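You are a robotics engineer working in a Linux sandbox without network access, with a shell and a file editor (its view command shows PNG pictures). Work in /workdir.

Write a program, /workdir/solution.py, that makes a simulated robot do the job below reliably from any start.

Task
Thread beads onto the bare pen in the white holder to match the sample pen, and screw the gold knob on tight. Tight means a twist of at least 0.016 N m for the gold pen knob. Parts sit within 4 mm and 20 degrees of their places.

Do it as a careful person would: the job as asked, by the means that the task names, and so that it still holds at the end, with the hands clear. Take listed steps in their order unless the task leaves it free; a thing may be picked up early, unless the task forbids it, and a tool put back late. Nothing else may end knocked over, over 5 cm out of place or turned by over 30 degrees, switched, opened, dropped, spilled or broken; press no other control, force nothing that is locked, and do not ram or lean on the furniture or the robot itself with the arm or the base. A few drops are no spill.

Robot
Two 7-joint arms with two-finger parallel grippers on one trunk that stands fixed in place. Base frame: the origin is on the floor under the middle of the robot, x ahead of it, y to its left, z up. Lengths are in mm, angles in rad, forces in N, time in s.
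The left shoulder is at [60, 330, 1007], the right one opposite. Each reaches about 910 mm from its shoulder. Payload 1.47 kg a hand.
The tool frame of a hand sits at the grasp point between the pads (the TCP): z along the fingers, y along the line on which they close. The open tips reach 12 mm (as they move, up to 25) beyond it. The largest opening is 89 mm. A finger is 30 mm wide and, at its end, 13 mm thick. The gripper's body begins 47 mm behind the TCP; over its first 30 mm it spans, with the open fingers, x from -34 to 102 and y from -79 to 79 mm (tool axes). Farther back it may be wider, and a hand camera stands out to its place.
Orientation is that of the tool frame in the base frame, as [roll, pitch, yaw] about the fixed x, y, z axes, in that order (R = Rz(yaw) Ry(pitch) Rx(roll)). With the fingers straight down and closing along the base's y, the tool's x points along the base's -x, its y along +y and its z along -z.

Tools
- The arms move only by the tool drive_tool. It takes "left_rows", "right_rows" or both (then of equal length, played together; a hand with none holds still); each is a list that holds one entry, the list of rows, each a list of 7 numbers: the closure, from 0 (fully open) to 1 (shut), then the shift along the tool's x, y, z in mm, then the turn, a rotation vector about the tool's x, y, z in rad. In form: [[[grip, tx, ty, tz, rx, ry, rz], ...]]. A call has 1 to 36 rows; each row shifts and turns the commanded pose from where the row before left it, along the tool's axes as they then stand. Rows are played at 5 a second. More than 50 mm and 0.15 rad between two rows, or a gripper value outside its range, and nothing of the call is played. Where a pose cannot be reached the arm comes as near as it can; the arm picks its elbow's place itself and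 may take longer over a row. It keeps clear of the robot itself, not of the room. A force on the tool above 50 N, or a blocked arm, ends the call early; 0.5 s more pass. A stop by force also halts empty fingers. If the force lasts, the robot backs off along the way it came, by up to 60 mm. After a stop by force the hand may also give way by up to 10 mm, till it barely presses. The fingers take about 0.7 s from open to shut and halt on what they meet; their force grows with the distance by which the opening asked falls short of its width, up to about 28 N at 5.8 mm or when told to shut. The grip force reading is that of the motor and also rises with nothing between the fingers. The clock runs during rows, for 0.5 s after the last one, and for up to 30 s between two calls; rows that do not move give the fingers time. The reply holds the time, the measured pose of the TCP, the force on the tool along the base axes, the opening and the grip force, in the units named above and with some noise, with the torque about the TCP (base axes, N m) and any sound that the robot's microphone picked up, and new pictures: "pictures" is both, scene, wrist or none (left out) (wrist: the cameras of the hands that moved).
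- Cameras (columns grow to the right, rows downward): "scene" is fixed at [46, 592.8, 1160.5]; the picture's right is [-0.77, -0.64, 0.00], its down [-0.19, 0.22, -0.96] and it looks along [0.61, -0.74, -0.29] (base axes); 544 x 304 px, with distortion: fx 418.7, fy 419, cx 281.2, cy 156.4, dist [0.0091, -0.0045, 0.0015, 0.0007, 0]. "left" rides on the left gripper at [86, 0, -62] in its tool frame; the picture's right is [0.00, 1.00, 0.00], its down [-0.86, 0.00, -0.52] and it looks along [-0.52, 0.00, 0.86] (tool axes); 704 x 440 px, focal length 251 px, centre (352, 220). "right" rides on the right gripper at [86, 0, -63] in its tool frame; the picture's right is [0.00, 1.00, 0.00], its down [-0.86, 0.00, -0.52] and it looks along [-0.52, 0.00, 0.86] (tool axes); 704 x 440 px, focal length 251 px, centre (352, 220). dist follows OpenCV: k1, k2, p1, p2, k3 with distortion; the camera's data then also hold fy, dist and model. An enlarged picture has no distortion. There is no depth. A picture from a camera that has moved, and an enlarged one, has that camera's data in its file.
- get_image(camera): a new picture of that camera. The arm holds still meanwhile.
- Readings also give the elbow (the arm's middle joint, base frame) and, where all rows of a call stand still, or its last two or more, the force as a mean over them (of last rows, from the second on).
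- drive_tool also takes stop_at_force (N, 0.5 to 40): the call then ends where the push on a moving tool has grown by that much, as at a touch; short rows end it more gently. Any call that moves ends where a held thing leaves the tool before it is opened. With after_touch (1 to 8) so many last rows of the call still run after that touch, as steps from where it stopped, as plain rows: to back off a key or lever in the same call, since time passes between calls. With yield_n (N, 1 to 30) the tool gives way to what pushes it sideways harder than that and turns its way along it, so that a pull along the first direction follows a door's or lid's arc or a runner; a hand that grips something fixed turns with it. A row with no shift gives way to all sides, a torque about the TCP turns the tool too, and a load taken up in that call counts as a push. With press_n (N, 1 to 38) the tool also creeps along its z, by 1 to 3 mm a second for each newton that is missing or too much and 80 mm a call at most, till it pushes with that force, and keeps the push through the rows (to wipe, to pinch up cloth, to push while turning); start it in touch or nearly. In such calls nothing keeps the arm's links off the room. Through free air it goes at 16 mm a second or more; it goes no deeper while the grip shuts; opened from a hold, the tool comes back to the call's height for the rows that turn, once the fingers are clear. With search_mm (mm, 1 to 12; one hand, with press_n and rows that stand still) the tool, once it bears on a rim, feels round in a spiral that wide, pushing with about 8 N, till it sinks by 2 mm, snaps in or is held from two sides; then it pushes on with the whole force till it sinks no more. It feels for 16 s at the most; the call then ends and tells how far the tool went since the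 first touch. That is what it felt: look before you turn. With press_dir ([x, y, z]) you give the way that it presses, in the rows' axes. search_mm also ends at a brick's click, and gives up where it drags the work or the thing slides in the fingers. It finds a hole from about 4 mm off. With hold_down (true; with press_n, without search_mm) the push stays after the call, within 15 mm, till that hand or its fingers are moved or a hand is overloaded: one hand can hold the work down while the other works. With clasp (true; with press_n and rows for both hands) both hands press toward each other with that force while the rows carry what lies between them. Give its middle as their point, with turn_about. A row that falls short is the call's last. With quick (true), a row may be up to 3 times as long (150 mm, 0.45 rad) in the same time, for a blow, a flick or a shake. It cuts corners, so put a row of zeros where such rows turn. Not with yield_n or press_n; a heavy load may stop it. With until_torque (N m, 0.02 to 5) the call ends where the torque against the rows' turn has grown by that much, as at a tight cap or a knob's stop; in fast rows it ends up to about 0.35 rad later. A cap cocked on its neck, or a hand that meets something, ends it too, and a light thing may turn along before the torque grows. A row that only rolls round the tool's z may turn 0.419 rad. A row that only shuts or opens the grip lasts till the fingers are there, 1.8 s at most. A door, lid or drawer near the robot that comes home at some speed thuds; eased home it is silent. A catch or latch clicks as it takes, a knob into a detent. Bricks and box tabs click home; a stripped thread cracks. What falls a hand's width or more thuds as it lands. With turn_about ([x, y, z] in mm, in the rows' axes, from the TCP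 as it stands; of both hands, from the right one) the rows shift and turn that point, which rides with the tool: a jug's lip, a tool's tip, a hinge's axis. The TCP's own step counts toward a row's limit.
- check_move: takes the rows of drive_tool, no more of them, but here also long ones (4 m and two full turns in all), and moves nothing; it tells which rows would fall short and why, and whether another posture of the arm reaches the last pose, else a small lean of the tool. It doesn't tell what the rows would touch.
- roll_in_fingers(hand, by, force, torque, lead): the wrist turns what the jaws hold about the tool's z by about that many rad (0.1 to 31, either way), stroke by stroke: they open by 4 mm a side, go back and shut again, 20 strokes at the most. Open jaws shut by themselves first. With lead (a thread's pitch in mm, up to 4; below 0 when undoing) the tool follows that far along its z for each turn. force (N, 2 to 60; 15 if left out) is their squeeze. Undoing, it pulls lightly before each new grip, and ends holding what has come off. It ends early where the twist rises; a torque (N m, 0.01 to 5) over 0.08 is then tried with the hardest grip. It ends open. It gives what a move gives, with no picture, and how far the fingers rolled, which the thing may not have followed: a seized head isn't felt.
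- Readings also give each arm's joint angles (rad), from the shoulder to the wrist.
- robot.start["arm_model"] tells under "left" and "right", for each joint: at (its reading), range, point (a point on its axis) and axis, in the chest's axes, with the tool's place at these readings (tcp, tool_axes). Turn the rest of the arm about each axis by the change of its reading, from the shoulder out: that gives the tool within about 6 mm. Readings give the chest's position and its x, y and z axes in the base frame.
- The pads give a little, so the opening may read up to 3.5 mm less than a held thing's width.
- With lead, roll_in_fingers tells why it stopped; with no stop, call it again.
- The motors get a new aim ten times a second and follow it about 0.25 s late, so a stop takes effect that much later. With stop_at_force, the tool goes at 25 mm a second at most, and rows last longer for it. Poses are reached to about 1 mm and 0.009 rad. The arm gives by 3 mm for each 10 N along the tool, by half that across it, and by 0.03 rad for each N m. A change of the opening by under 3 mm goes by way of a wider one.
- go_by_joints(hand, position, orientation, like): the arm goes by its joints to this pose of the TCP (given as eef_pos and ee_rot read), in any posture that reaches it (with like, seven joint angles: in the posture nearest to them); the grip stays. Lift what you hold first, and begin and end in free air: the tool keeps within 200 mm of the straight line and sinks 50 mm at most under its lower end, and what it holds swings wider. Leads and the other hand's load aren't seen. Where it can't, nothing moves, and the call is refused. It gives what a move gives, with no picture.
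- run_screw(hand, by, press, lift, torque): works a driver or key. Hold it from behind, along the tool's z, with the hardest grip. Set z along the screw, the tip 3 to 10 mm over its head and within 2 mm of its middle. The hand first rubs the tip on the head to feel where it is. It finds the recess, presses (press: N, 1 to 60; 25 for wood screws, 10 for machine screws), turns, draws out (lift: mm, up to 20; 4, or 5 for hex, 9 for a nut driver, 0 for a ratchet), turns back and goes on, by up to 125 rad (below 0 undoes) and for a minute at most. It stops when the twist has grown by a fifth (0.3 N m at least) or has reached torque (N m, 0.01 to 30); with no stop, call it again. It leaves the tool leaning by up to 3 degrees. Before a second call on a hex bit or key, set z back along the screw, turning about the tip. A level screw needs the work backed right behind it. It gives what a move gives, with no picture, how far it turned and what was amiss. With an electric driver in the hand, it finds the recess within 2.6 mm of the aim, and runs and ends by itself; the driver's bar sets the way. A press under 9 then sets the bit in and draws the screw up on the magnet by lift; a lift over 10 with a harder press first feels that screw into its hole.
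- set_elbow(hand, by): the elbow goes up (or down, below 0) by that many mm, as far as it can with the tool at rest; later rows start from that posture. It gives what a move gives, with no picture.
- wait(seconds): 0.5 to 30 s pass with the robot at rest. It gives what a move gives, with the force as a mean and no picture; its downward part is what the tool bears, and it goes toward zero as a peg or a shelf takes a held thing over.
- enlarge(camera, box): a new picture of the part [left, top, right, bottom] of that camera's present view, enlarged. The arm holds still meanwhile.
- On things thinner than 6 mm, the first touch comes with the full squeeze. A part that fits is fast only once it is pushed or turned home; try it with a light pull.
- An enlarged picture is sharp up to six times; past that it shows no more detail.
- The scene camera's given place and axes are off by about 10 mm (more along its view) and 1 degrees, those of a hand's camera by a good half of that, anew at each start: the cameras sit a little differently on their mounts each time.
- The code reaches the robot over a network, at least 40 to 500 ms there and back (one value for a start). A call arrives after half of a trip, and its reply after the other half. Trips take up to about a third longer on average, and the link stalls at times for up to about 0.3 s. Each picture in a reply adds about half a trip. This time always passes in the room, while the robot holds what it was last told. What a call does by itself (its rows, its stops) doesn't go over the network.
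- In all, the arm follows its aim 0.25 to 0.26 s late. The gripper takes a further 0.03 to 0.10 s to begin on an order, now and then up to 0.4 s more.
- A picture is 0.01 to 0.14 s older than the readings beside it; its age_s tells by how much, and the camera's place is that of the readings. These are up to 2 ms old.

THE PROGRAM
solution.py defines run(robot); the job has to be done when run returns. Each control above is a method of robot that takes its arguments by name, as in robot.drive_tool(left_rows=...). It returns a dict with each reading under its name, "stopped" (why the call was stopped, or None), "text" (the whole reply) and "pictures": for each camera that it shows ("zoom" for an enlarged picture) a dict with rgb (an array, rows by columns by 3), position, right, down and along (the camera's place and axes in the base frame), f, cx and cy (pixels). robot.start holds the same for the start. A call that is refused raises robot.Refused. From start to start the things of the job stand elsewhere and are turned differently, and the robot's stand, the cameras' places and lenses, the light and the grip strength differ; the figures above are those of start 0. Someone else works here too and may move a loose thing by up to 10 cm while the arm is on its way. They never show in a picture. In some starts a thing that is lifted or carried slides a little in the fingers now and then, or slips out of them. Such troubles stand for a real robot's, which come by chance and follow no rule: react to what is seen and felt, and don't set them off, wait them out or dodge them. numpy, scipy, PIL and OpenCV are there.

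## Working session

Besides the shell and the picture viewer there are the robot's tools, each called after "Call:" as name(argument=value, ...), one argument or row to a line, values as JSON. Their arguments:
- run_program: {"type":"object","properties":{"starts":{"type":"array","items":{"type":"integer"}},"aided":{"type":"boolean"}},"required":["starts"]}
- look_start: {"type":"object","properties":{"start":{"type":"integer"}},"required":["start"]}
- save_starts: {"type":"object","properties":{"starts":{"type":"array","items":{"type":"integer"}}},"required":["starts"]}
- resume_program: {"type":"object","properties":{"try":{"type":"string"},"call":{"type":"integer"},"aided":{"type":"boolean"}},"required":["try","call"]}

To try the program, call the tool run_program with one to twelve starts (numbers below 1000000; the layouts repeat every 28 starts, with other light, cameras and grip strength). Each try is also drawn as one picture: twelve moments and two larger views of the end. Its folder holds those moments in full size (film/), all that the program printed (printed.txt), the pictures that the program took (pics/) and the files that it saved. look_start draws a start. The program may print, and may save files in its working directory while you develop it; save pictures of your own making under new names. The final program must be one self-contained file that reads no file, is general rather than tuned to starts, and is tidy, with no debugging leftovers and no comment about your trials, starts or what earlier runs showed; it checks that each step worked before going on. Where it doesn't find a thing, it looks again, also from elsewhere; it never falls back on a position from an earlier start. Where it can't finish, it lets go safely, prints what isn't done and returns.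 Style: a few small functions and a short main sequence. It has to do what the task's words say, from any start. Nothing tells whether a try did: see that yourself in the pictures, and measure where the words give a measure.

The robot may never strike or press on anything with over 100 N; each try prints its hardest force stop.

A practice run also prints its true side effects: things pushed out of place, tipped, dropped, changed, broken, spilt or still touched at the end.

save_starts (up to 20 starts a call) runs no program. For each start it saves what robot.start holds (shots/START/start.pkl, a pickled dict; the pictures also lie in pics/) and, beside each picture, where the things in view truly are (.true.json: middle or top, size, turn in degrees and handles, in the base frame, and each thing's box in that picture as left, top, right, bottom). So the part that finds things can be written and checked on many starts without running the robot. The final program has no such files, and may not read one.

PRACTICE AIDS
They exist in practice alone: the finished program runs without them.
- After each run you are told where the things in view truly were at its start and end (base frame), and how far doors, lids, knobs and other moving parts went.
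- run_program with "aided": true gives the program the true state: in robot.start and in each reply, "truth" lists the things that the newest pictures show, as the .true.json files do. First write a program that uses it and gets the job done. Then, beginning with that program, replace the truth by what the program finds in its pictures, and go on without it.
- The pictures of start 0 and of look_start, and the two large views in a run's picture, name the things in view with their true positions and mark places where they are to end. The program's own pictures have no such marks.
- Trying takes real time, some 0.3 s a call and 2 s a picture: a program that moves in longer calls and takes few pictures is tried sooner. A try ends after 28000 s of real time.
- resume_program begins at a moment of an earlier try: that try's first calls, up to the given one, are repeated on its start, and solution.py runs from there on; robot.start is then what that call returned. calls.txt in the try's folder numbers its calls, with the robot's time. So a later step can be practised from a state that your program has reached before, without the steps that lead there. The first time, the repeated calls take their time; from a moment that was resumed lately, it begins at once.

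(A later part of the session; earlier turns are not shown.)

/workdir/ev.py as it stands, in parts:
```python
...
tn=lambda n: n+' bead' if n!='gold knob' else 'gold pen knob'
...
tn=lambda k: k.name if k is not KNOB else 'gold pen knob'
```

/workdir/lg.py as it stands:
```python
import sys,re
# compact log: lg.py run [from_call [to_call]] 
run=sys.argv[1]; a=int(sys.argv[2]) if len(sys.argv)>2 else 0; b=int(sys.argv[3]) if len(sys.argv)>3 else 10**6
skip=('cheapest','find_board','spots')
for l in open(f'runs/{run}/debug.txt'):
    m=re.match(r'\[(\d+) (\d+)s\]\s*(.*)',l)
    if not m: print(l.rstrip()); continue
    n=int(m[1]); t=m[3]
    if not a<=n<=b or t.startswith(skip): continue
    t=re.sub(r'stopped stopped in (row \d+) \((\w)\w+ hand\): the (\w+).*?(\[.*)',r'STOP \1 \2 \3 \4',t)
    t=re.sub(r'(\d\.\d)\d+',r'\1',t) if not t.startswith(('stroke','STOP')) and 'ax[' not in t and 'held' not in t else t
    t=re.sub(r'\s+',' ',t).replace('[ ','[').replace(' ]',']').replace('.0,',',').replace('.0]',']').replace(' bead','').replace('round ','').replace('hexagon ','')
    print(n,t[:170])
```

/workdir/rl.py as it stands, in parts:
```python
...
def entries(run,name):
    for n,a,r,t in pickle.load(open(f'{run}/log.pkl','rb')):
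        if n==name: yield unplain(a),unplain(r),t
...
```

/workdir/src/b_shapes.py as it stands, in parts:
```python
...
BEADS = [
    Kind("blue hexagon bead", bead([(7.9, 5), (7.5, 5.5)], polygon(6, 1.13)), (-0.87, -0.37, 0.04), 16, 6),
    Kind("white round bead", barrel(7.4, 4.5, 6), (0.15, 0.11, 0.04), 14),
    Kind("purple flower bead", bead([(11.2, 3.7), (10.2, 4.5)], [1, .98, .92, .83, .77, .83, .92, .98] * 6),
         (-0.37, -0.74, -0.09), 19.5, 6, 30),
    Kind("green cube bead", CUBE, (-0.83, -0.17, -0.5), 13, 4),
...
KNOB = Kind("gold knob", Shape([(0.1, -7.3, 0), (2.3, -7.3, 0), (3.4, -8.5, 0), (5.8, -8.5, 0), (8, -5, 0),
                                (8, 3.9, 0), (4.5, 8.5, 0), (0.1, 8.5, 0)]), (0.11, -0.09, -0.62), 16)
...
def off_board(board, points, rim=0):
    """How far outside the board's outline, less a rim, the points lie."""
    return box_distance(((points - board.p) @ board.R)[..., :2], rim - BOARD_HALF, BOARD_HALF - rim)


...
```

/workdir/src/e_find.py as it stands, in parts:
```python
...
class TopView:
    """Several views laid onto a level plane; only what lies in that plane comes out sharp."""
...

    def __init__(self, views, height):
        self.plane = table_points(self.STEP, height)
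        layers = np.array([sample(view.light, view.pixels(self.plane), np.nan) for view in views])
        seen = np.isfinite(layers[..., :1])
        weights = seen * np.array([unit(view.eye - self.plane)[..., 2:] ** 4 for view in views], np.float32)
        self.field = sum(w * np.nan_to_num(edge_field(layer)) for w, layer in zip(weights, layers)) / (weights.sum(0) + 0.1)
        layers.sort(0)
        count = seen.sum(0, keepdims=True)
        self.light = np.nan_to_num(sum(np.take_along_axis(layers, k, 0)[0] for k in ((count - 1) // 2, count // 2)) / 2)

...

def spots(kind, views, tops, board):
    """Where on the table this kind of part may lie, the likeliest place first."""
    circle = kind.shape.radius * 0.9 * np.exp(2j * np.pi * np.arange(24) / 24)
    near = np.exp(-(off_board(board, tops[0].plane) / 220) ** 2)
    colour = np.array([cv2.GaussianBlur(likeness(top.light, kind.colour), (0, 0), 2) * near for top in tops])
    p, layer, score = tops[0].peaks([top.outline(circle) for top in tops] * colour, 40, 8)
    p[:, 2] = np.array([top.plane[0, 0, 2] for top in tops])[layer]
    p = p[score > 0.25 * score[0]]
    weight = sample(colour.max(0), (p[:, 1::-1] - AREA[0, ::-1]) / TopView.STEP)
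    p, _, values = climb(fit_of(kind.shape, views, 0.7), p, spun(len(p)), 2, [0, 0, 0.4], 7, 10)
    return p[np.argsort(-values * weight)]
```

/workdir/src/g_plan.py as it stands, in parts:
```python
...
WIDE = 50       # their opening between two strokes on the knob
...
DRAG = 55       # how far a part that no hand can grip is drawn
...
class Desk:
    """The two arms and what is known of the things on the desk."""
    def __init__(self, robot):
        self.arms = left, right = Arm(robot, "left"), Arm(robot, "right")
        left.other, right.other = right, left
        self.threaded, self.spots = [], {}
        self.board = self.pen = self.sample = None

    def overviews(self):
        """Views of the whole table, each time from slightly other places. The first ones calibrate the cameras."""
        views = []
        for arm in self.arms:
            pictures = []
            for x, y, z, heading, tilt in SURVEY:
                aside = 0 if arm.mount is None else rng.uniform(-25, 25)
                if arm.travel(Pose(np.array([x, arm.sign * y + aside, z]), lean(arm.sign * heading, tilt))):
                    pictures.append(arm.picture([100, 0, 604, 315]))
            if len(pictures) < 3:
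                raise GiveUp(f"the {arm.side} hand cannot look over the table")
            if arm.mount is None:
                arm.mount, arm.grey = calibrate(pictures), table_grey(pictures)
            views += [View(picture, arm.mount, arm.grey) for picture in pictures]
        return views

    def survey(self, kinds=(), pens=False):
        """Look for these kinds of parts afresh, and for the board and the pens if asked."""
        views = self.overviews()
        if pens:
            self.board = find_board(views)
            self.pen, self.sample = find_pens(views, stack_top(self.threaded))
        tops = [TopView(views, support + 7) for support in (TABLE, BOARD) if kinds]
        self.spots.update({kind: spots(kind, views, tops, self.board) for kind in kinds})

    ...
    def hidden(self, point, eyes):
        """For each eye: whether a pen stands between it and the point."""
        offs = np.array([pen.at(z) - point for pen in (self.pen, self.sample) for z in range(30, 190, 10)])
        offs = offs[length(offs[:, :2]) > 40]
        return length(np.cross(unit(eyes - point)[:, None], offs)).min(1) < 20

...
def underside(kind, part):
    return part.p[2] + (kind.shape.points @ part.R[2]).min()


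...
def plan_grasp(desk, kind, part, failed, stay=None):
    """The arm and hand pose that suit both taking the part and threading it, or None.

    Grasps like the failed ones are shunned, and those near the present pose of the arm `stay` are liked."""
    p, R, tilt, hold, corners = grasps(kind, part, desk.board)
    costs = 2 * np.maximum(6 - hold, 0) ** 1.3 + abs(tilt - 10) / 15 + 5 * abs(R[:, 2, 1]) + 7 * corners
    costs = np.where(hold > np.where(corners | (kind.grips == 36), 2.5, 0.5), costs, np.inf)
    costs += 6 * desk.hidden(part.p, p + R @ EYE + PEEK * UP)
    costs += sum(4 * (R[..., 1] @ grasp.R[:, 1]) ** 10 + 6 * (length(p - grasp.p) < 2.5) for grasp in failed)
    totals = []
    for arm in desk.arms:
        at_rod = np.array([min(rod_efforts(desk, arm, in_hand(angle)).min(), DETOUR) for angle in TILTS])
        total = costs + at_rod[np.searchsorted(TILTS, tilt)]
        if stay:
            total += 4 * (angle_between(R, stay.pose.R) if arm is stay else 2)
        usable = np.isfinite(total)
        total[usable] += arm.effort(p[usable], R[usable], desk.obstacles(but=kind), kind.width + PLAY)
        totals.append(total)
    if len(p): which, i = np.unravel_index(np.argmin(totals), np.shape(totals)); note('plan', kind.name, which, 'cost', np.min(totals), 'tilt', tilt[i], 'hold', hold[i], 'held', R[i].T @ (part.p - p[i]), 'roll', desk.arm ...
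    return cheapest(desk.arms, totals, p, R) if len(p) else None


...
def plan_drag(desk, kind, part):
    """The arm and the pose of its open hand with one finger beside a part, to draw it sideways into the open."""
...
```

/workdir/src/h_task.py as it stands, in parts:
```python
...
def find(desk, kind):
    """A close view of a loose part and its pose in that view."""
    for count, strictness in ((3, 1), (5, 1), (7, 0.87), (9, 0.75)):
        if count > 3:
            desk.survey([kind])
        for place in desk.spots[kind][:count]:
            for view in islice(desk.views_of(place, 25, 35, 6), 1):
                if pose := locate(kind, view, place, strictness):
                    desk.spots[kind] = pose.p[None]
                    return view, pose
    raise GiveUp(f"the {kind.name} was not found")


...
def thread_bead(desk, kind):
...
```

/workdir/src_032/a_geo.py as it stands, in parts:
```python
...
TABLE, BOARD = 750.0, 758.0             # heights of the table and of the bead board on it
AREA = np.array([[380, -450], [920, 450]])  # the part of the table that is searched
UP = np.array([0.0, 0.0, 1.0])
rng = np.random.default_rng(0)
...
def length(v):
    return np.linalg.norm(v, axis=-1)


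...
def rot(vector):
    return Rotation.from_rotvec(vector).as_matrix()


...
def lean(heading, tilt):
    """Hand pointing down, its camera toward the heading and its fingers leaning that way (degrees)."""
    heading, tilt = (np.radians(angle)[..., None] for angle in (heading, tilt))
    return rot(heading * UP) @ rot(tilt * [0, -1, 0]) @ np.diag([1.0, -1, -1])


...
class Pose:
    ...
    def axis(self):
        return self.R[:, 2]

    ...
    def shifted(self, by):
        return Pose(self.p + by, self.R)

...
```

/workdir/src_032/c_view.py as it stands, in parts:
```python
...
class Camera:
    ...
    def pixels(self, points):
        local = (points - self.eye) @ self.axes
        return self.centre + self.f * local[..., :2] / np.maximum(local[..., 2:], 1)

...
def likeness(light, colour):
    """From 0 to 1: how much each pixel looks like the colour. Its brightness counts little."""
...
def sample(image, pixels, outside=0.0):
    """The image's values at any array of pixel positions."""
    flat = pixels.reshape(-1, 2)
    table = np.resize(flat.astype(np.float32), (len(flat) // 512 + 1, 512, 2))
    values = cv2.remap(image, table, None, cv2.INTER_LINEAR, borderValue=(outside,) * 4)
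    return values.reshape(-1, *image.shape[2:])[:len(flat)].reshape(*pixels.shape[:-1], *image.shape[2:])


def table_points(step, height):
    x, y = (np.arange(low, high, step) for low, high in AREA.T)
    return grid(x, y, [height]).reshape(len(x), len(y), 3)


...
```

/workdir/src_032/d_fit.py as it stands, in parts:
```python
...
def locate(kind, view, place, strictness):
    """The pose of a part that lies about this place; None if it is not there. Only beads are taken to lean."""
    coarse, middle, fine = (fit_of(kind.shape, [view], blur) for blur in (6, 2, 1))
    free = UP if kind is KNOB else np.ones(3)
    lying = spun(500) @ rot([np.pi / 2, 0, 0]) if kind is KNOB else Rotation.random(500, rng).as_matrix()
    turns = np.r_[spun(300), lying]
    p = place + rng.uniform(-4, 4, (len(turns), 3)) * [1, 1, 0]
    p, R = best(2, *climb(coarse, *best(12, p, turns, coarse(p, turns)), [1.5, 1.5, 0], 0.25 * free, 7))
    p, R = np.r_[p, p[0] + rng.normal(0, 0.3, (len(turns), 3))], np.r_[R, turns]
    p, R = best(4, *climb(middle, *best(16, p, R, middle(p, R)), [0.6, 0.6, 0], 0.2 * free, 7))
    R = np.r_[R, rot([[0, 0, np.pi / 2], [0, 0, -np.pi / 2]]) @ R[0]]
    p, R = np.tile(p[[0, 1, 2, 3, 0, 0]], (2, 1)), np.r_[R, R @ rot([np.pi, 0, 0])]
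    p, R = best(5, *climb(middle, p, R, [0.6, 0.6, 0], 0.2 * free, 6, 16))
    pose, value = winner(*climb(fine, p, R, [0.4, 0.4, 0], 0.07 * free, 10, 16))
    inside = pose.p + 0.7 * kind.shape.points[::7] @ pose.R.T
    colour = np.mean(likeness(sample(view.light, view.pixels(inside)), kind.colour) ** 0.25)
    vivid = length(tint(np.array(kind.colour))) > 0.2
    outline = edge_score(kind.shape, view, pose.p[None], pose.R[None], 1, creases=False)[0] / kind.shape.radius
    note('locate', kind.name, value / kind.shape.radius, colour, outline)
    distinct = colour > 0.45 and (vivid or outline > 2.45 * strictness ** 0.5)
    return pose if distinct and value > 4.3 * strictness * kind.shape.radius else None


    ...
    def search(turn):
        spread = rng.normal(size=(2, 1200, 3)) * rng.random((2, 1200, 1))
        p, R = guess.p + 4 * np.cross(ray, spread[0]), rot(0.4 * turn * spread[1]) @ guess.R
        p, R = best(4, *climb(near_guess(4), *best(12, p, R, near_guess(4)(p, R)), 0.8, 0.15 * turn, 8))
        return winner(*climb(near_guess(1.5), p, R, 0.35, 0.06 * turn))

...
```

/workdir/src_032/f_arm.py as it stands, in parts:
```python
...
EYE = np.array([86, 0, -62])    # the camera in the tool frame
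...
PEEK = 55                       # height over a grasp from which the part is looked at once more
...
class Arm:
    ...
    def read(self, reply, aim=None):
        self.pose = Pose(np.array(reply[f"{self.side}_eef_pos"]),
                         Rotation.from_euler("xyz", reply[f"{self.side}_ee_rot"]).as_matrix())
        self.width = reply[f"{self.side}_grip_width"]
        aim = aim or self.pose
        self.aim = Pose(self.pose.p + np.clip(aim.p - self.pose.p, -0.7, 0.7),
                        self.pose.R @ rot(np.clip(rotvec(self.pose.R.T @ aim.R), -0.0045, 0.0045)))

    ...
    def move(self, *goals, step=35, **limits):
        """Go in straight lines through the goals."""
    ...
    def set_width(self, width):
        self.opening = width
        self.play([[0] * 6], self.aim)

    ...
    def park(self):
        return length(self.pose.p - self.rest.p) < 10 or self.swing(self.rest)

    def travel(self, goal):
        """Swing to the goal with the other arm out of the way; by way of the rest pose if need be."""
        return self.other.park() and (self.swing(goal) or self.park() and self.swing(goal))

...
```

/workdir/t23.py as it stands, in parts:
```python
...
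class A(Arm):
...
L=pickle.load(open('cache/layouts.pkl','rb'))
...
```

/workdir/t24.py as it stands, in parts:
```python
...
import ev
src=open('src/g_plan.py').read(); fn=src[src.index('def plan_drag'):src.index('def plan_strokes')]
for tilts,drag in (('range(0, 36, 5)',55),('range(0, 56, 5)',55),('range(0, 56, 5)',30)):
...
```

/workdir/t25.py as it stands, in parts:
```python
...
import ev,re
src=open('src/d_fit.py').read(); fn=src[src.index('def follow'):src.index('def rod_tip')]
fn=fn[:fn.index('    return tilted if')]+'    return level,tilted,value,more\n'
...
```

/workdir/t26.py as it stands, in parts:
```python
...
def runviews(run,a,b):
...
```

View /workdir/runs/034_start121/film.png

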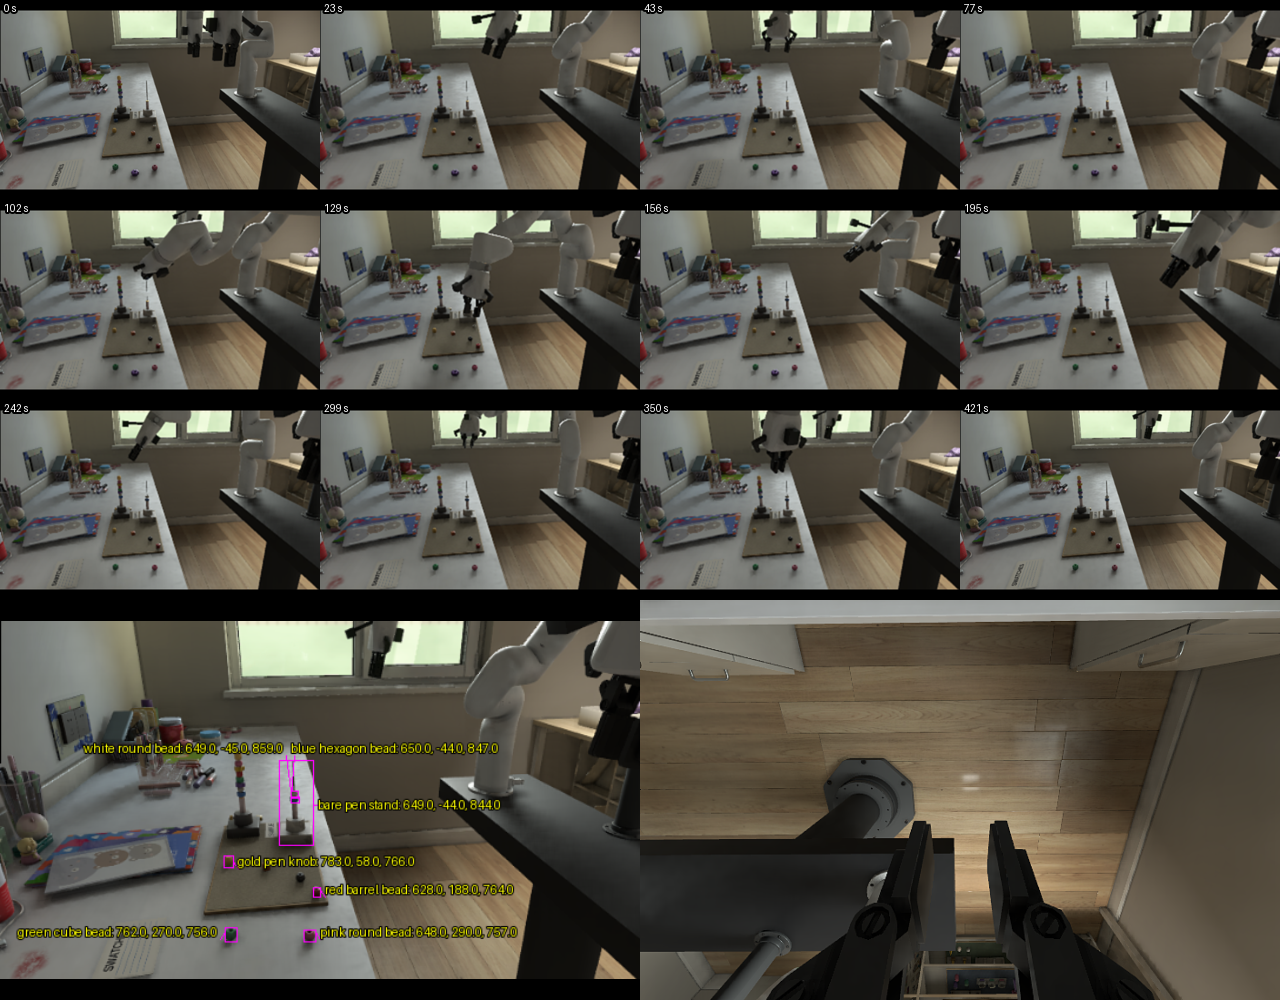

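```bash
cd /workdir && python - <<'EOF'
def sub(f,a,b):
    s=open(f).read(); assert s.count(a)==1,(f,a,s.count(a)); open(f,'w').write(s.replace(a,b))
sub('src/a_geo.py','''AREA = np.array([[380, -450], [920, 450]])  # the part of the table that is searched
''','')
sub('src/c_view.py','''def table_points(step, height):
    x, y = (np.arange(low, high, step) for low, high in AREA.T)
''','''def table_points(step, height, wider=0):
    """A level grid over the part of the table in front of the robot, wider by so much on each side."""
    x, y = np.arange(380, 935, step), np.arange(-450 - wider, 450 + wider, step)
''')
sub('src/e_find.py','''    def __init__(self, views, height):
        self.plane = table_points(self.STEP, height)''','''    def __init__(self, views, height, wider=0):
        self.plane = table_points(self.STEP, height, wider)''')
sub('src/e_find.py','''def spots(kind, views, tops, board):
    """Where on the table this kind of part may lie, the likeliest place first."""''','''def spots(kind, views, tops, board, spread):
    """Where this kind of part may lie, within about so far of the board; the likeliest place first."""''')
sub('src/e_find.py','plane) / 220) ** 2)','plane) / spread) ** 2)')
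sub('src/e_find.py','(p[:, 1::-1] - AREA[0, ::-1]) / TopView.STEP','(p - tops[0].plane[0, 0])[:, 1::-1] / TopView.STEP')
sub('src/g_plan.py','''    def overviews(self):
        """Views of the whole table, each time from slightly other places. The first ones calibrate the cameras."""''','''    def overviews(self, wider):
        """Views of the table, each time from slightly other places. The first ones calibrate the cameras."""''')
sub('src/g_plan.py','''                aside = 0 if arm.mount is None else rng.uniform(-25, 25)
                if arm.travel(Pose(np.array([x, arm.sign * y + aside, z]), lean(arm.sign * heading, tilt))):''','''                aside = 0 if arm.mount is None else wider + rng.uniform(-25, 25)
                if arm.travel(Pose(np.array([x, arm.sign * (y + aside), z]), lean(arm.sign * heading, tilt))):''')
sub('src/g_plan.py','''    def survey(self, kinds=(), pens=False):
        """Look for these kinds of parts afresh, and for the board and the pens if asked."""
        views = self.overviews()''','''    def survey(self, kinds=(), pens=False, wider=0):
        """Look for these kinds of parts afresh; if asked, also for the board and the pens, or farther to the sides."""
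        views = self.overviews(wider)''')
sub('src/g_plan.py','TopView(views, support + 7) for','TopView(views, support + 7, wider) for')
sub('src/g_plan.py','tops, self.board) for kind','tops, self.board, 220 + wider) for kind')
sub('src/h_task.py','''    for count, strictness in ((3, 1), (5, 1), (7, 0.87), (9, 0.75)):
        if count > 3:
            desk.survey([kind])''','''    for count, strictness, wider in ((3, 1, 0), (5, 1, 0), (6, 1, 250), (7, 0.87, 0), (8, 0.87, 280), (9, 0.75, 0)):
        if count > 3:
            desk.survey([kind], wider=wider)''')
EOF
grep -n AREA src/*.py; for r in 116 126; do echo == $r; python lg.py 034_start$r | grep -v posture | grep -B3 -A14 thud | cut -c1-130; done; for r in 112 116 118 122 131 136 139; do echo == $r;  python lg.py 034_start$r 30| grep -v posture | grep -B3 SURVEY | cut -c1-130; done
```

```text
== 116
348 at_rest -> [746.97 61.53 764.5] ax[0. -0. -1.] 
348 plan red barrel 0 cost 6.63 tilt 25.00 hold 4.00 held [-11. -0. 20.7] roll 0.16
351 width left 9 -> 13.9 12.9 [0. -0.3 -0.1] at [748.2 60.4 788.6]
352 text ['heard: thud']
360 locate red barrel 2.9 0.0 1.0
360 locate -> None 
360 SURVEY {}
397 locate red barrel 8.1 0.9 5.4
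397 locate -> [724.3 71.13 761.86] ax[-0.95 0.31 -0.02] 
397 at_rest -> [722.89 70.34 765.29] ax[0.95 -0.31 0.] 
397 plan red barrel 0 cost 31.88 tilt 90.00 hold 4.74 held [-8. 0. 20.26] roll 0.26
404 locate red barrel 6.8 0.9 5.2
404 locate -> [722.06 70.99 764.8] ax[0.95 -0.29 -0.1] 
404 at_rest -> [722.28 70.94 765.28] ax[-0.95 0.3 -0.] 
404 plan red barrel 0 cost 31.99 tilt 90.00 hold 4.73 held [-8. -0. 20.27] roll 0.26
407 width left 9 -> 13.9 12.2 [0.3 -0.4 -0.1] at [725.7 71.3 787.5]
419 locate red barrel 7.7 0.9 5.7
419 locate -> [658.09 166.75 764.58] ax[0.99 -0.14 0.09] 
== 126
222 follow -> [608.03 31.26 943.28] ax[-0. 0.01 1.] 
222 held [-11.09 -0. 21.03] [-0. 0. -1.] seen [-11.95 1.52 21.59] [-0. 0. -1.]
224 STOP row 10 l held [-0.3 -0.4 0.3] [0.02 0.03 0.]
224 text ['heard: thud']
224 depth 5.7 24.0
231 beads_on -> blu whi pur gre red 
236 beads_on -> blu whi pur gre red 
241 beads_on -> blu whi pur gre red 
246 beads_on -> blu whi pur gre red 
251 locate yellow star 2.9 0.0 0.1
251 locate -> None 
251 SURVEY {}
288 locate yellow star 10.3 0.8 4.9
288 locate -> [533.82 55.32 762.65] ax[0.05 -0.01 -1.] 
288 at_rest -> [533.88 55.36 762.5] ax[0. 0. -1.] 
288 plan yellow star 0 cost 6.78 tilt 0.00 hold 3.93 held [-8. -0. 21.07] roll 0.72
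295 locate yellow star 9.4 0.8 4.6
295 locate -> [536.54 55.45 762.07] ax[0.01 0. 1.] 
== 112
178 locate -> None 
183 locate red barrel 3.0 0.0 0.9
183 locate -> None 
183 SURVEY {}
== 116
87 width right 9 -> 8.3 0.0 [0.1 0.1 -0.3] at [610.3 -217.8 778.9]
93 locate white 0.1 0.8 0.0
93 locate -> None 
93 SURVEY {}
--
171 locate -> None 
176 locate white 6.1 0.4 3.1
176 locate -> None 
176 SURVEY {}
--
352 text ['heard: thud']
360 locate red barrel 2.9 0.0 1.0
360 locate -> None 
360 SURVEY {}
== 118
112 locate -> None 
117 locate purple flower 0.3 0.1 0.1
117 locate -> None 
117 SURVEY {}
== 122
162 rod_tip -> None 
169 rod_tip 1.8
169 rod_tip -> None 
169 SURVEY {'pens': True}
--
351 rod_tip -> None 
358 rod_tip 1.4
358 rod_tip -> None 
358 SURVEY {'pens': True}
== 131
117 width left 14.5 -> 14.6 0.1 [0.5 -0.7 0.2] at [727. 249.1 779.6]
123 locate purple flower 0.2 0.1 0.0
123 locate -> None 
123 SURVEY {}
== 136
48 locate -> None 
53 locate blue 0.9 0.0 0.2
53 locate -> None 
53 SURVEY {}
== 139
110 locate -> None 
115 locate purple flower 0.1 0.1 0.0
115 locate -> None 
115 SURVEY {}
```

```bash
cd /workdir && python lg.py 034_start116 70 260 | grep -v posture | cut -c1-130; python lg.py 034_start126 205 224 | cut -c1-150; cat z5.py
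```

```text
71 beads_on -> blu 
76 locate white 7.4 0.9 3.1
76 locate -> [605.03 -216.53 754.26] ax[-0.02 -0.01 -1.] 
76 at_rest -> [604.6 -215.82 756.] ax[-0. 0. -1.] 
76 plan white 1 cost 5.71 tilt 20.00 hold 3.96 held [-11. -0. 21.04] roll -0.03
83 locate white 7.3 0.9 3.4
83 locate -> [606.65 -217.88 756.57] ax[-0. -0. -1.] 
83 at_rest -> [606.46 -217.93 756.] ax[-0. -0. -1.] 
83 plan white 1 cost 5.76 tilt 20.00 hold 3.96 held [-11. 0. 21.04] roll -0.02
85 STOP row 9 r force [-0.5 -0.5 0.7] [0.02 -0.02 -0.02]
87 width right 9 -> 8.3 0.0 [0.1 0.1 -0.3] at [610.3 -217.8 778.9]
93 locate white 0.1 0.8 0.0
93 locate -> None 
93 SURVEY {}
132 locate white 3.5 0.8 1.2
132 locate -> None 
137 locate white 2.7 0.9 1.2
137 locate -> None 
142 locate white 3.5 0.8 1.1
142 locate -> None 
147 locate white 4.1 0.7 1.3
147 locate -> None 
152 locate white 6.1 0.4 3.0
152 locate -> [608.41 125.95 764.61] ax[-0.07 0.06 1.] 
152 at_rest -> [608.66 126.09 764.] ax[0. -0. -1.] 
152 plan white 0 cost 13.95 tilt 20.00 hold 3.96 held [-11. 0. 21.04] roll -0.37
159 locate white 4.6 0.4 2.2
159 locate -> None 
164 locate white 6.1 0.4 3.1
164 locate -> [607.4 126.95 765.03] ax[-0.04 0.01 -1.] 
164 at_rest -> [607.88 126.97 764.] ax[0. -0. -1.] 
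164 plan white 1 cost 16.10 tilt 20.00 hold 3.96 held [-11. -0. 21.04] roll 0.10
171 locate white 4.7 0.4 2.3
171 locate -> None 
176 locate white 6.1 0.4 3.1
176 locate -> None 
176 SURVEY {}
215 locate white 3.6 0.8 1.2
215 locate -> None 
220 locate white 2.7 0.9 1.2
220 locate -> None 
225 locate white 2.7 0.9 1.2
225 locate -> None 
230 locate white 4.0 0.7 1.3
230 locate -> None 
235 locate white 7.4 0.9 3.5
235 locate -> [605.14 -296.47 754.58] ax[0.01 -0. 1.] 
235 at_rest -> [604.56 -296.8 756.] ax[-0. 0. -1.] 
235 plan white 1 cost 7.71 tilt 20.00 hold 3.96 held [-11. -0. 21.04] roll 1.59
240 locate white 6.9 0.9 3.2
240 locate -> [605.03 -296.05 756.48] ax[-0. 0. 1.] 
240 at_rest -> [605.02 -296.22 756.] ax[-0. -0. -1.] 
240 plan white 1 cost 8.10 tilt 20.00 hold 3.96 held [-11. 0. 21.04] roll 1.50
243 width right 9 -> 14.0 12.3 [0.1 -0.2 2.7] at [605.6 -293.6 778.9]
250 rod_tip 3.3
250 rod_tip -> [670.0 4.2 929.7] 
252 follow white 23.6 1.8 1.4
252 follow -> [670.88 3. 943.7] ax[0.01 -0.01 1.] 
252 held [-10.35 -0. 20.6] [0.34 -0. -0.94] seen [-10.22 0.87 20.75] [0.35 -0. -0.94]
254 depth 27.2 27.0
205 locate yellow star 10.4 0.9 4.3
205 locate -> [517.37 43.56 760.98] ax[-0. 0.08 1.] 
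205 at_rest -> [517.01 44.2 762.5] ax[-0. 0. 1.] 
205 plan yellow star 0 cost 6.44 tilt 0.00 hold 3.93 held [-11. -0. 21.07] roll -0.24
210 locate yellow star 9.1 0.9 4.5
210 locate -> [516.56 44.58 761.8] ax[-0. 0.02 -1.] 
210 at_rest -> [516.89 44.27 762.5] ax[0. 0. 1.] 
210 plan yellow star 0 cost 6.50 tilt 0.00 hold 3.93 held [-11. -0. 21.07] roll -0.22
213 width left 15.5 -> 20.1 13.8 [0. -0.6 -0.8] at [524.1 35.7 783.5]
220 rod_tip 7.1
220 rod_tip -> [609.8 33.2 930.6] 
222 follow yellow star 25.3 2.2 1.8
222 follow -> [608.03 31.26 943.28] ax[-0. 0.01 1.] 
222 held [-11.09 -0. 21.03] [-0. 0. -1.] seen [-11.95 1.52 21.59] [-0. 0. -1.]
224 STOP row 10 l held [-0.3 -0.4 0.3] [0.02 0.03 0.]
224 text ['heard: thud']
224 depth 5.7 24.0
from rl import *
# z5.py name start:n,n,n ...
ims=[];L=[]
for arg in sys.argv[2:]:
    s,ns=arg.split(':'); ns=[int(n) for n in ns.split(',')]
    run=f'runs/{s}' if '_' in s else sorted(glob.glob(f'runs/*_start{s}'))[-1]
    for (k,v,p,*_),r,t in entries(run,"locate"):
        if v.n in ns: ims.append(vcrop(v,k.shape if r else None,r or Pose(p),float(sys.argv[1]),200,.7)); L.append(f'{s[-5:]}:{v.n}')
    for (k,v,g),r,t in entries(run,'follow'):
        if v.n in ns: ims.append(vcrop(v,k.shape,r,15,200)); L.append(f'{s[-5:]}:{v.n}')
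    for (vs,pen),r,t in entries(run,'rod_tip'):
        if vs[-1].n in ns:
            for v in vs: ims.append(vcrop(v,ROD_END,Pose(r if r is not None else pen.at(TIP_Z),pen.R),9,200)); L.append(f'{s[-5:]}:{v.n}')
mont(ims,7,labels=L)
```

```bash
cd /workdir && python z5.py 25 034_start116:132,137,142,147,152,159,164,171,176,235,240 034_start126:220,222
```

```text
(no output)
```

View /workdir/pics/m1.png

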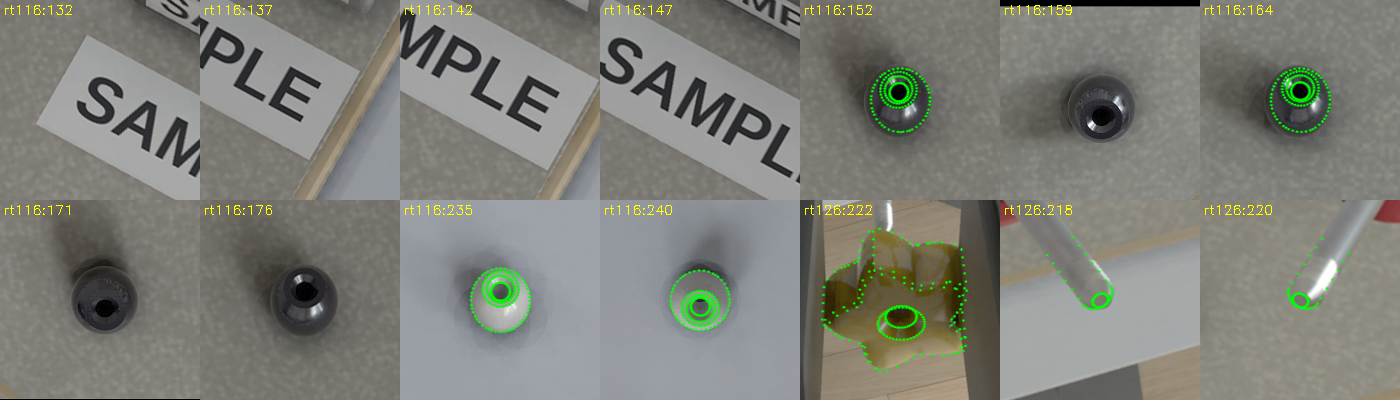

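```bash
cd /workdir && cat > t30.py <<'EOF'
from rl import *
rows=[]
for run in sorted(glob.glob('runs/0[23]*')):
    if not os.path.exists(run+'/log.pkl'): continue
    try: E=list(entries(run,'locate'))
    except Exception as e: continue
    for (k,v,p,*_),r,t in E:
        if r is None: continue
        inside = r.p + 0.7 * k.shape.points[::7] @ r.R.T
        light=sample(v.light,v.pixels(inside))
        like=np.array([np.mean(likeness(light,q.colour)**0.25) for q in BEADS+[KNOB]]); i=(BEADS+[KNOB]).index(k)
        other=np.delete(like,i); 
        rows.append((k.name,run[5:],v.n,np.median(light.mean(1)),like[i],other.max(),[q for q in BEADS+[KNOB] if q is not k][other.argmax()].name))
pickle.dump(rows,open('cache/colours.pkl','wb'))
for k in BEADS+[KNOB]:
    R=[r for r in rows if r[0]==k.name]
    if not R: continue
    print(k.name,len(R),'bright',np.percentile([r[3] for r in R],[0,2,10,50,100]),'like',np.percentile([r[4] for r in R],[0,2,10,50]))
    for r in sorted(R,key=lambda r:r[4]-r[5])[:5]: print('    ',r[1],r[2],'%.2f %.2f %.2f'%r[3:6],r[6])
EOF
python t30.py
```

```text
blue hexagon bead 172 bright [-1.02 -0.93 -0.8  -0.56 -0.13] like [0.72 0.81 0.84 0.89]
     022_start21 71 -0.36 0.72 0.19 gold knob
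     022_start10 119 -0.41 0.74 0.13 gold knob
     034_start112 50 -0.54 0.83 0.09 black round bead
     032_start62 50 -0.61 0.84 0.09 black round bead
     027_start0 99 -0.49 0.84 0.09 black round bead
white round bead 198 bright [-1.53 -0.84 -0.35 -0.03  0.46] like [0.46 0.73 0.82 0.9 ]
     034_start116 164 -1.50 0.46 0.77 black round bead
     034_start116 152 -1.53 0.47 0.76 black round bead
     023_start14 75 -0.89 0.73 0.70 black round bead
     022_start14 57 -0.89 0.74 0.68 black round bead
     027_start14 75 -0.84 0.75 0.67 black round bead
purple flower bead 154 bright [-0.96 -0.83 -0.67 -0.52  0.03] like [0.7  0.72 0.84 0.91]
     023_start21 165 -0.40 0.72 0.24 black round bead
     034_start131 172 -0.41 0.72 0.23 black round bead
     031_start77 165 -0.43 0.72 0.23 black round bead
     034_start131 167 -0.46 0.72 0.23 black round bead
     034_start139 161 -0.50 0.72 0.20 black round bead
green cube bead 160 bright [-1.03 -0.93 -0.8  -0.58 -0.03] like [0.73 0.78 0.83 0.86]
     031_start77 252 -0.45 0.73 0.25 black round bead
     027_start24 192 -0.43 0.73 0.18 purple flower bead
     023_start6 200 -0.48 0.73 0.11 gold knob
     034_start136 191 -0.22 0.79 0.16 black round bead
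     031_start75 187 -0.30 0.78 0.07 blue hexagon bead
red barrel bead 150 bright [-1.32 -1.24 -1.2  -0.95 -0.49] like [0.71 0.76 0.81 0.9 ]
     027_start10 231 -0.74 0.75 0.19 gold knob
     027_start20 175 -0.60 0.76 0.16 pink round bead
     034_start113 189 -1.02 0.72 0.10 pink round bead
     034_start122 231 -0.75 0.71 0.07 gold knob
     022_start4 229 -0.91 0.77 0.12 gold knob
yellow star bead 156 bright [-0.91 -0.78 -0.63 -0.48 -0.07] like [0.62 0.71 0.8  0.92]
     027_start0 261 -0.26 0.84 0.58 orange cube bead
     034_start112 253 -0.30 0.73 0.46 gold knob
     023_start0 211 -0.17 0.88 0.58 orange cube bead
     023_start7 214 -0.63 0.84 0.54 orange cube bead
     022_start0 208 -0.23 0.88 0.56 orange cube bead
pink round bead 140 bright [-0.81 -0.76 -0.61 -0.33  0.22] like [0.78 0.83 0.87 0.92]
     031_start67 294 -0.73 0.83 0.47 red barrel bead
     032_start62 237 -0.68 0.78 0.39 red barrel bead
     022_start21 301 -0.35 0.90 0.49 red barrel bead
     023_start21 388 -0.28 0.90 0.49 red barrel bead
     027_start15 253 -0.81 0.84 0.41 red barrel bead
gold knob 129 bright [-0.67 -0.59 -0.48 -0.3   0.15] like [0.9  0.92 0.97 0.99]
     023_start27 394 -0.52 0.99 0.73 orange cube bead
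     032_start68 320 -0.41 0.99 0.72 orange cube bead
     027_start27 267 -0.44 0.99 0.71 orange cube bead
     032_start83 327 -0.44 0.98 0.69 orange cube bead
     031_start67 327 -0.59 0.99 0.70 orange cube bead
```

```bash
cd /workdir && cat > t31.py <<'EOF'
from rl import *
from t26 import runviews,re
def contrast(v,k,r):
    inside = r.p + 0.7 * k.shape.points[::7] @ r.R.T
    a=sample(v.light,v.pixels(inside),np.nan).mean(1); b=sample(v.light,v.pixels(r.p+3*k.shape.points[::7]@r.R.T),np.nan).mean(1)
    ring=r.p+rot(np.linspace(0,6.28,40)[:,None]*UP)@[20,0,0]
    c=sample(v.light,v.pixels(ring),np.nan).mean(1)
    return np.median(a),np.median(a)-np.nanmedian(c)
W=[];B=[]
for run in sorted(glob.glob('runs/0[23]*')):
    if not os.path.exists(run+'/log.pkl'): continue
    try: E=list(entries(run,'locate'))
    except Exception as e: continue
    for (k,v,p,*_),r,t in E:
        if r is not None and k is BEADS[1]: W.append((*contrast(v,k,r),run[5:],v.n))
    if run[5:8] in('031','032','034'):
        vs=runviews(run[5:],0,36); l=[l for l in open(run+'/debug.txt') if 'spots' in l][0]
        p=np.array(eval(re.search(r"'bla': (\[.*?\])",l)[1]))
        c=np.array([contrast(v,BEADS[7],Pose(p)) for v in vs]); c=c[np.isfinite(c).all(1)]
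        B.append(np.median(c,0))
for w in sorted(W,key=lambda w:w[1])[:12]: print('%.2f %.2f'%w[:2],*w[2:])
B=np.array(B); print(np.sort(B[:,0]),np.sort(B[:,1]))
EOF
python t31.py 2>/dev/null
```

```text
-1.53 -1.21 034_start116 152
-1.50 -1.18 034_start116 164
-0.45 -0.65 023_start24 79
-0.62 -0.65 023_start20 134
-0.46 -0.63 027_start24 79
-0.38 -0.51 022_start20 62
-0.31 -0.46 022_start24 88
-0.18 -0.44 027_start4 77
-0.26 -0.43 022_start24 78
-0.06 -0.43 023_start10 76
-0.06 -0.42 027_start10 76
-0.15 -0.41 022_start4 94
[-1.57 -1.53 -1.5  -1.5  -1.46 -1.42 -1.41 -1.38 -1.38 -1.37 -1.36 -1.33 -1.32 -1.32 -1.32 -1.31 -1.31 -1.3  -1.3  -1.3  -1.29 -1.29 -1.28 -1.27 -1.26 -1.26 -1.25 -1.23
 -1.23 -1.22 -1.21 -1.2  -1.14 -1.1  -1.06 -0.78] [-1.38 -1.23 -1.2  -1.2  -1.2  -1.17 -1.14 -1.1  -1.1  -1.1  -1.06 -1.06 -1.05 -1.04 -1.03 -1.02 -1.01 -1.01 -0.99 -0.97 -0.96 -0.96 -0.95 -0.95 -0.95 -0.95 -0.95 -0.93
 -0.92 -0.92 -0.91 -0.91 -0.91 -0.87 -0.82 -0.69]
```

```bash
cd /workdir && python - <<'EOF'
def sub(f,a,b):
    s=open(f).read(); assert s.count(a)==1,(f,a,s.count(a)); open(f,'w').write(s.replace(a,b))
sub('src/d_fit.py','distinct = colour > 0.45 and (vivid or outline > 2.45 * strictness ** 0.5)','distinct = colour > 0.45 if vivid else colour > 0.67 and outline > 2.45 * strictness ** 0.5')
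sub('src/h_task.py','((3, 1, 0), (5, 1, 0), (6, 1, 250), (7, 0.87, 0), (8, 0.87, 280), (9, 0.75, 0))','((3, 1, 0), (7, 1, 0), (8, 1, 250), (10, 0.87, 0), (10, 0.87, 280), (12, 0.75, 0))')
sub('src/g_plan.py','''    costs += 6 * desk.hidden(part.p, p + R @ EYE + PEEK * UP)
''','''    costs += 6 * desk.hidden(part.p, p + R @ EYE + PEEK * UP) + abs(((part.p - p) * R[..., 0]).sum(1)) / 8
''')
EOF
cat > dev/bead.py <<'EOF'

def _run(robot):
    a = robot.get_image(camera='left'); b = robot.get_image(camera='right')
    robot.start = {**robot.wait(seconds=0.5), 'pictures': {**a['pictures'], **b['pictures']}}
    desk = Desk(robot); desk.threaded = BEADS[:_DONE]
    for arm in desk.arms:
        if arm.width < 80: arm.set_width(WIDE); arm.move(arm.aim.shifted(50 * UP))
    desk.survey(BEADS[_DONE:] + [KNOB], pens=True)
    try: thread_bead(desk, BEADS[_DONE])
    except GiveUp as e: print(e)
    for arm in desk.arms: arm.park()
EOF
(cat dev/bead.py; echo "_DONE = 2") > dev/x.py; sh mk.sh dev/x.py
```

```text
(no output)
```

Call:
resume_program(
  try="034_start121",
  call=129,
)

```text
start 121: the program ran to its end; ended at 271 s after 48 calls; force stops 0; side effects: none; picture: runs/035_start121/film.png
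truly, at the start (base frame, mm): bare pen stand middle [649.0, -44.0, 844.0], turned 176.0 degrees; blue hexagon bead middle [785.0, -36.0, 763.0], turned -159.0 degrees; white round bead middle [629.0, 45.0, 764.0], turned 142.0 degrees; purple flower bead middle [705.0, 302.0, 754.0], turned 84.0 degrees; green cube bead middle [762.0, 270.0, 756.0], turned 54.0 degrees; red barrel bead middle [628.0, 188.0, 764.0], turned 22.0 degrees; yellow star bead middle [733.0, -179.0, 754.0], turned 22.0 degrees; pink round bead middle [648.0, 290.0, 757.0], turned -118.0 degrees; gold pen knob middle [783.0, 58.0, 766.0], turned 94.0 degrees; black round bead middle [651.0, 138.0, 765.0], turned -67.0 degrees; orange cube bead middle [712.0, 88.0, 764.0], turned 25.0 degrees; finished sample pen middle [762.0, -95.0, 849.0], turned -90.0 degrees; cream bead board middle [710.0, 35.0, 754.0], turned -90.0 degrees
truly, at the end (base frame, mm): bare pen stand middle [649.0, -44.0, 844.0], turned 176.0 degrees; blue hexagon bead middle [650.0, -44.0, 847.0], turned -155.0 degrees; white round bead middle [650.0, -44.0, 859.0], turned 23.0 degrees; purple flower bead middle [785.0, 215.0, 760.0], turned -131.0 degrees; green cube bead middle [762.0, 270.0, 756.0], turned 54.0 degrees; red barrel bead middle [628.0, 188.0, 764.0], turned 22.0 degrees; yellow star bead middle [733.0, -179.0, 754.0], turned 22.0 degrees; pink round bead middle [648.0, 290.0, 757.0], turned -118.0 degrees; gold pen knob middle [783.0, 58.0, 766.0], turned 94.0 degrees
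truly, parts that move: top left drawer slides from 0 (shut) to 360 (open) mm: 0 at the start, 0 to 0 on the way, 0 at the end; middle left drawer slides from 0 (shut) to 360 (open) mm: 0 at the start, 0 to 0 on the way, 0 at the end
no hand can reach the purple flower bead
```

```bash
cd /workdir && python lg.py 035_start121 | cut -c1-160; python z5.py 25 035_start121:43,44,45,46,42,41
```

```text
7 SURVEY {'pens': True}
41 find_pens -> [649.97 -43.84 755.67] ax[0. 0. 1.] [763.39 -94.59 756.16] ax[0. -0. 1.] 
45 locate purple flower 6.5 0.9 3.8
45 locate -> [787.76 215.54 754.49] ax[0. -0.68 -0.73] 
45 at_rest -> [785.28 214.12 760.18] ax[-0.04 -0.66 -0.75] 
45 plan purple flower 0 cost inf tilt 90.00 hold -45.84 held [-12.4 -0. 70.84] roll -0.82
48 END
```

View /workdir/pics/m1.png

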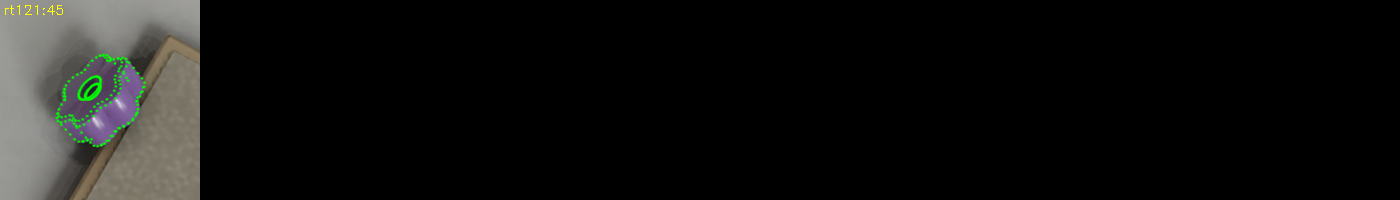

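```bash
cd /workdir && cat > t32.py <<'EOF'
from t23 import *
def real(s):
    T=L[s]; d=Desk.__new__(Desk); d.arms=[A('left'),A('right')]; d.threaded=[]
    b=T['cream bead board']; d.board=Pose(np.r_[b['centre'][:2],758.],rot(np.radians(b['yaw']+90)*UP)); W=lambda v:d.board.p+d.board.R@v
    d.sample=Pose(W([52,-130,0]),d.board.R); t=T['bare pen stand']; d.pen=Pose(np.r_[t['centre'][:2],758.],rot(np.radians(t['yaw'])*UP))
    d.spots={BEADS[7]:W([-59,103,7])[None],BEADS[8]:W([2,53,6])[None]}
    return d,W
def case(seed,cat):
    g=np.random.default_rng(seed); s=g.integers(28); d,W=real(s); i=g.integers(8); k=(BEADS[:7]+[KNOB])[i]; d.threaded=BEADS[:i]
    for q in (BEADS[:7]+[KNOB])[i+1:]: d.spots[q]=np.array([L[s][tn(q)]['centre']],float)
    lying=g.random()<(0.1 if k.shape.height<10 else 0.5)
    R=rot(g.uniform(0,6.3)*UP)@rot([np.pi/2*lying,0,0]); pts=k.shape.points@R.T
    while 1:
        if cat=='edge':
            n=np.array([[1,0,0],[0,1,0],[0,-1,0],[-1,0,0]][g.choice(4,p=[.35,.4,.15,.1])]); u=g.uniform(-1,1,3)*[100,175,0]*(1-abs(n))
            p=W(u+n*[100,175,0]); n=d.board.R@n; p=p+n*(-(pts@n).min()+g.uniform(0,3))
        elif cat=='holder':
            pen=d.pen if g.random()<.65 else d.sample; n=np.array([[1,0,0],[0,1,0],[0,-1,0],[-1,0,0]][g.integers(4)]); u=g.uniform(-33,33,3)*[1,1,0]*(1-abs(n))
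            p=pen.p+pen.R@(u+35*n); n=pen.R@n; p=p+n*(-(pts@n).min()+g.uniform(0,6))
        else:
            p=np.array(L[s][tn(k)]['centre'],float)+g.normal(0,85,3)
        if p[0]>d.board.p[0]-120 and all(length((p-q[0])[:2])>22 for q in d.spots.values()) and all(abs(((p-q.p)@q.R)[:2]).max()>40 for q in(d.pen,d.sample)) and (cat=='edge' or not 0<off_board(d.board,p,2)<2+k.shape.radius): break
    p[2]=(TABLE if off_board(d.board,p)>0 else BOARD)-pts[:,2].min(); d.spots[k]=p[None]
    return d,k,Pose(p,R)
def solve(d,k,part):
    o=''
    for step in range(4):
        if plan_grasp(d,k,part,[]): return o+'g'
        D=plan_drag(d,k,part)
        if not D: return o+'X'
        w=D[2] if len(D)>2 else D[1].R[:,1]*np.sign((D[1].p-part.p)@D[1].R[:,1])
        o+='t' if (D[1].p[2]+(D[1].R@[-15,0,12])[2])>max(part.p[2]+2,BOARD+1.1*(part.p[2]>BOARD-3)) else 's'
        part=part.shifted(w*(DRAG-3)); part.p[2]+=(TABLE if off_board(d.board,part.p)>0 else BOARD)-underside(k,part); d.spots[k]=part.p[None]
    return o+'X'
if __name__=='__main__':
  from collections import Counter
  for cat in sys.argv[2:]:
    C=Counter(); bad=[]; t=time.time()
    for seed in range(int(sys.argv[1])):
        d,k,part=case(seed,cat); r=solve(d,k,part); C[r]+=1
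        if r[-1]=='X': bad.append(f'{seed}:{r}:{k.name[:3]}{part.p[:2].round()} pen{(part.p-d.pen.p)[:2].round()} sam{(part.p-d.sample.p)[:2].round()} bd{(part.p-d.board.p)[:2].round()} ax{abs(part.axis[2]):.0f}')
    print(cat,dict(C),'%.0fs'%(time.time()-t)); print('\n'.join(bad[:14]),flush=True)
EOF
(python t32.py 100 edge any > o0.txt &  python t32.py 100 holder > o1.txt; wait); cat o0.txt o1.txt
```

```text
edge {'g': 79, 'X': 17, 'sg': 4} 26s
3:X:blu[629. 170.] pen[-142.  207.] sam[-133.  315.] bd[-81. 185.] ax0
4:X:gol[ 836. -108.] pen[110. -17.] sam[52. 90.] bd[111. -37.] ax1
5:X:pin[ 724. -107.] pen[49. -3.] sam[55. 90.] bd[109. -39.] ax1
8:X:pur[ 809. -254.] pen[  83. -163.] sam[ 25. -56.] bd[  84. -183.] ax1
10:X:gol[822. -92.] pen[   9. -113.] sam[60.  3.] bd[ 112. -127.] ax0
12:X:pur[ 821. -159.] pen[ 70. -71.] sam[59. 36.] bd[111. -94.] ax1
28:X:pin[ 727. -126.] pen[ 52. -22.] sam[58. 71.] bd[112. -58.] ax1
33:X:gre[ 719. -155.] pen[ 18. -66.] sam[57. 40.] bd[109. -90.] ax1
47:X:yel[ 759. -132.] pen[114. -43.] sam[62. 67.] bd[114. -63.] ax1
51:X:gol[721. -64.] pen[-10. -84.] sam[59. 31.] bd[111. -99.] ax0
57:X:yel[ 785. -204.] pen[172. -10.] sam[61.  9.] bd[ 111. -122.] ax1
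58:X:pur[713. -77.] pen[ 106. -111.] sam[59.  1.] bd[ 104. -131.] ax1
67:X:gre[819. -62.] pen[  6. -83.] sam[57. 33.] bd[109. -97.] ax0
79:X:gol[ 755. -200.] pen[ 110. -111.] sam[58. -1.] bd[ 110. -131.] ax0
any {'g': 92, 'X': 4, 'sg': 3, 'ssssX': 1} 32s
3:X:blu[904. 142.] pen[133. 179.] sam[142. 287.] bd[194. 157.] ax0
44:ssssX:blu[798. 149.] pen[123. 253.] sam[128. 346.] bd[183. 217.] ax0
54:X:whi[924. -29.] pen[319. 122.] sam[222.  85.] bd[272. -46.] ax1
57:X:yel[878.  -5.] pen[265. 189.] sam[155. 208.] bd[204.  77.] ax1
87:X:red[802. -66.] pen[51. 22.] sam[ 40. 129.] bd[92. -1.] ax1
holder {'g': 35, 'X': 45, 'sg': 20} 52s
2:X:pur[647.  40.] pen[25. 43.] sam[ 28. 134.] bd[74.  1.] ax1
3:X:blu[739. -72.] pen[-32. -35.] sam[-23.  73.] bd[ 29. -57.] ax0
4:X:gol[774. -80.] pen[48. 11.] sam[-10. 118.] bd[49. -9.] ax1
5:X:pin[ 696. -143.] pen[ 21. -39.] sam[27. 54.] bd[ 81. -75.] ax1
8:X:pur[708. -45.] pen[-18.  46.] sam[-76. 153.] bd[-17.  26.] ax1
10:X:gol[851.  -8.] pen[ 38. -29.] sam[89. 87.] bd[141. -43.] ax0
11:X:whi[513. -82.] pen[-11.  43.] sam[-120.  124.] bd[-62.  -3.] ax0
14:X:pin[725. -59.] pen[ 56. -63.] sam[ 2. 46.] bd[ 57. -83.] ax0
16:X:red[ 615. -261.] pen[ 6. 50.] sam[-52. -64.] bd[   0. -194.] ax0
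22:X:pur[808. -72.] pen[ -5. -93.] sam[46. 23.] bd[  98. -107.] ax1
23:X:yel[ 662. -218.] pen[ 49. -24.] sam[-62.  -5.] bd[ -12. -136.] ax1
24:X:pur[781.  16.] pen[50. -4.] sam[119. 111.] bd[171. -19.] ax1
25:X:whi[637. -11.] pen[ 30. -45.] sam[-17.  68.] bd[ 28. -65.] ax0
27:X:yel[714. -57.] pen[ 49. -17.] sam[-7. 91.] bd[ 50. -37.] ax1
```

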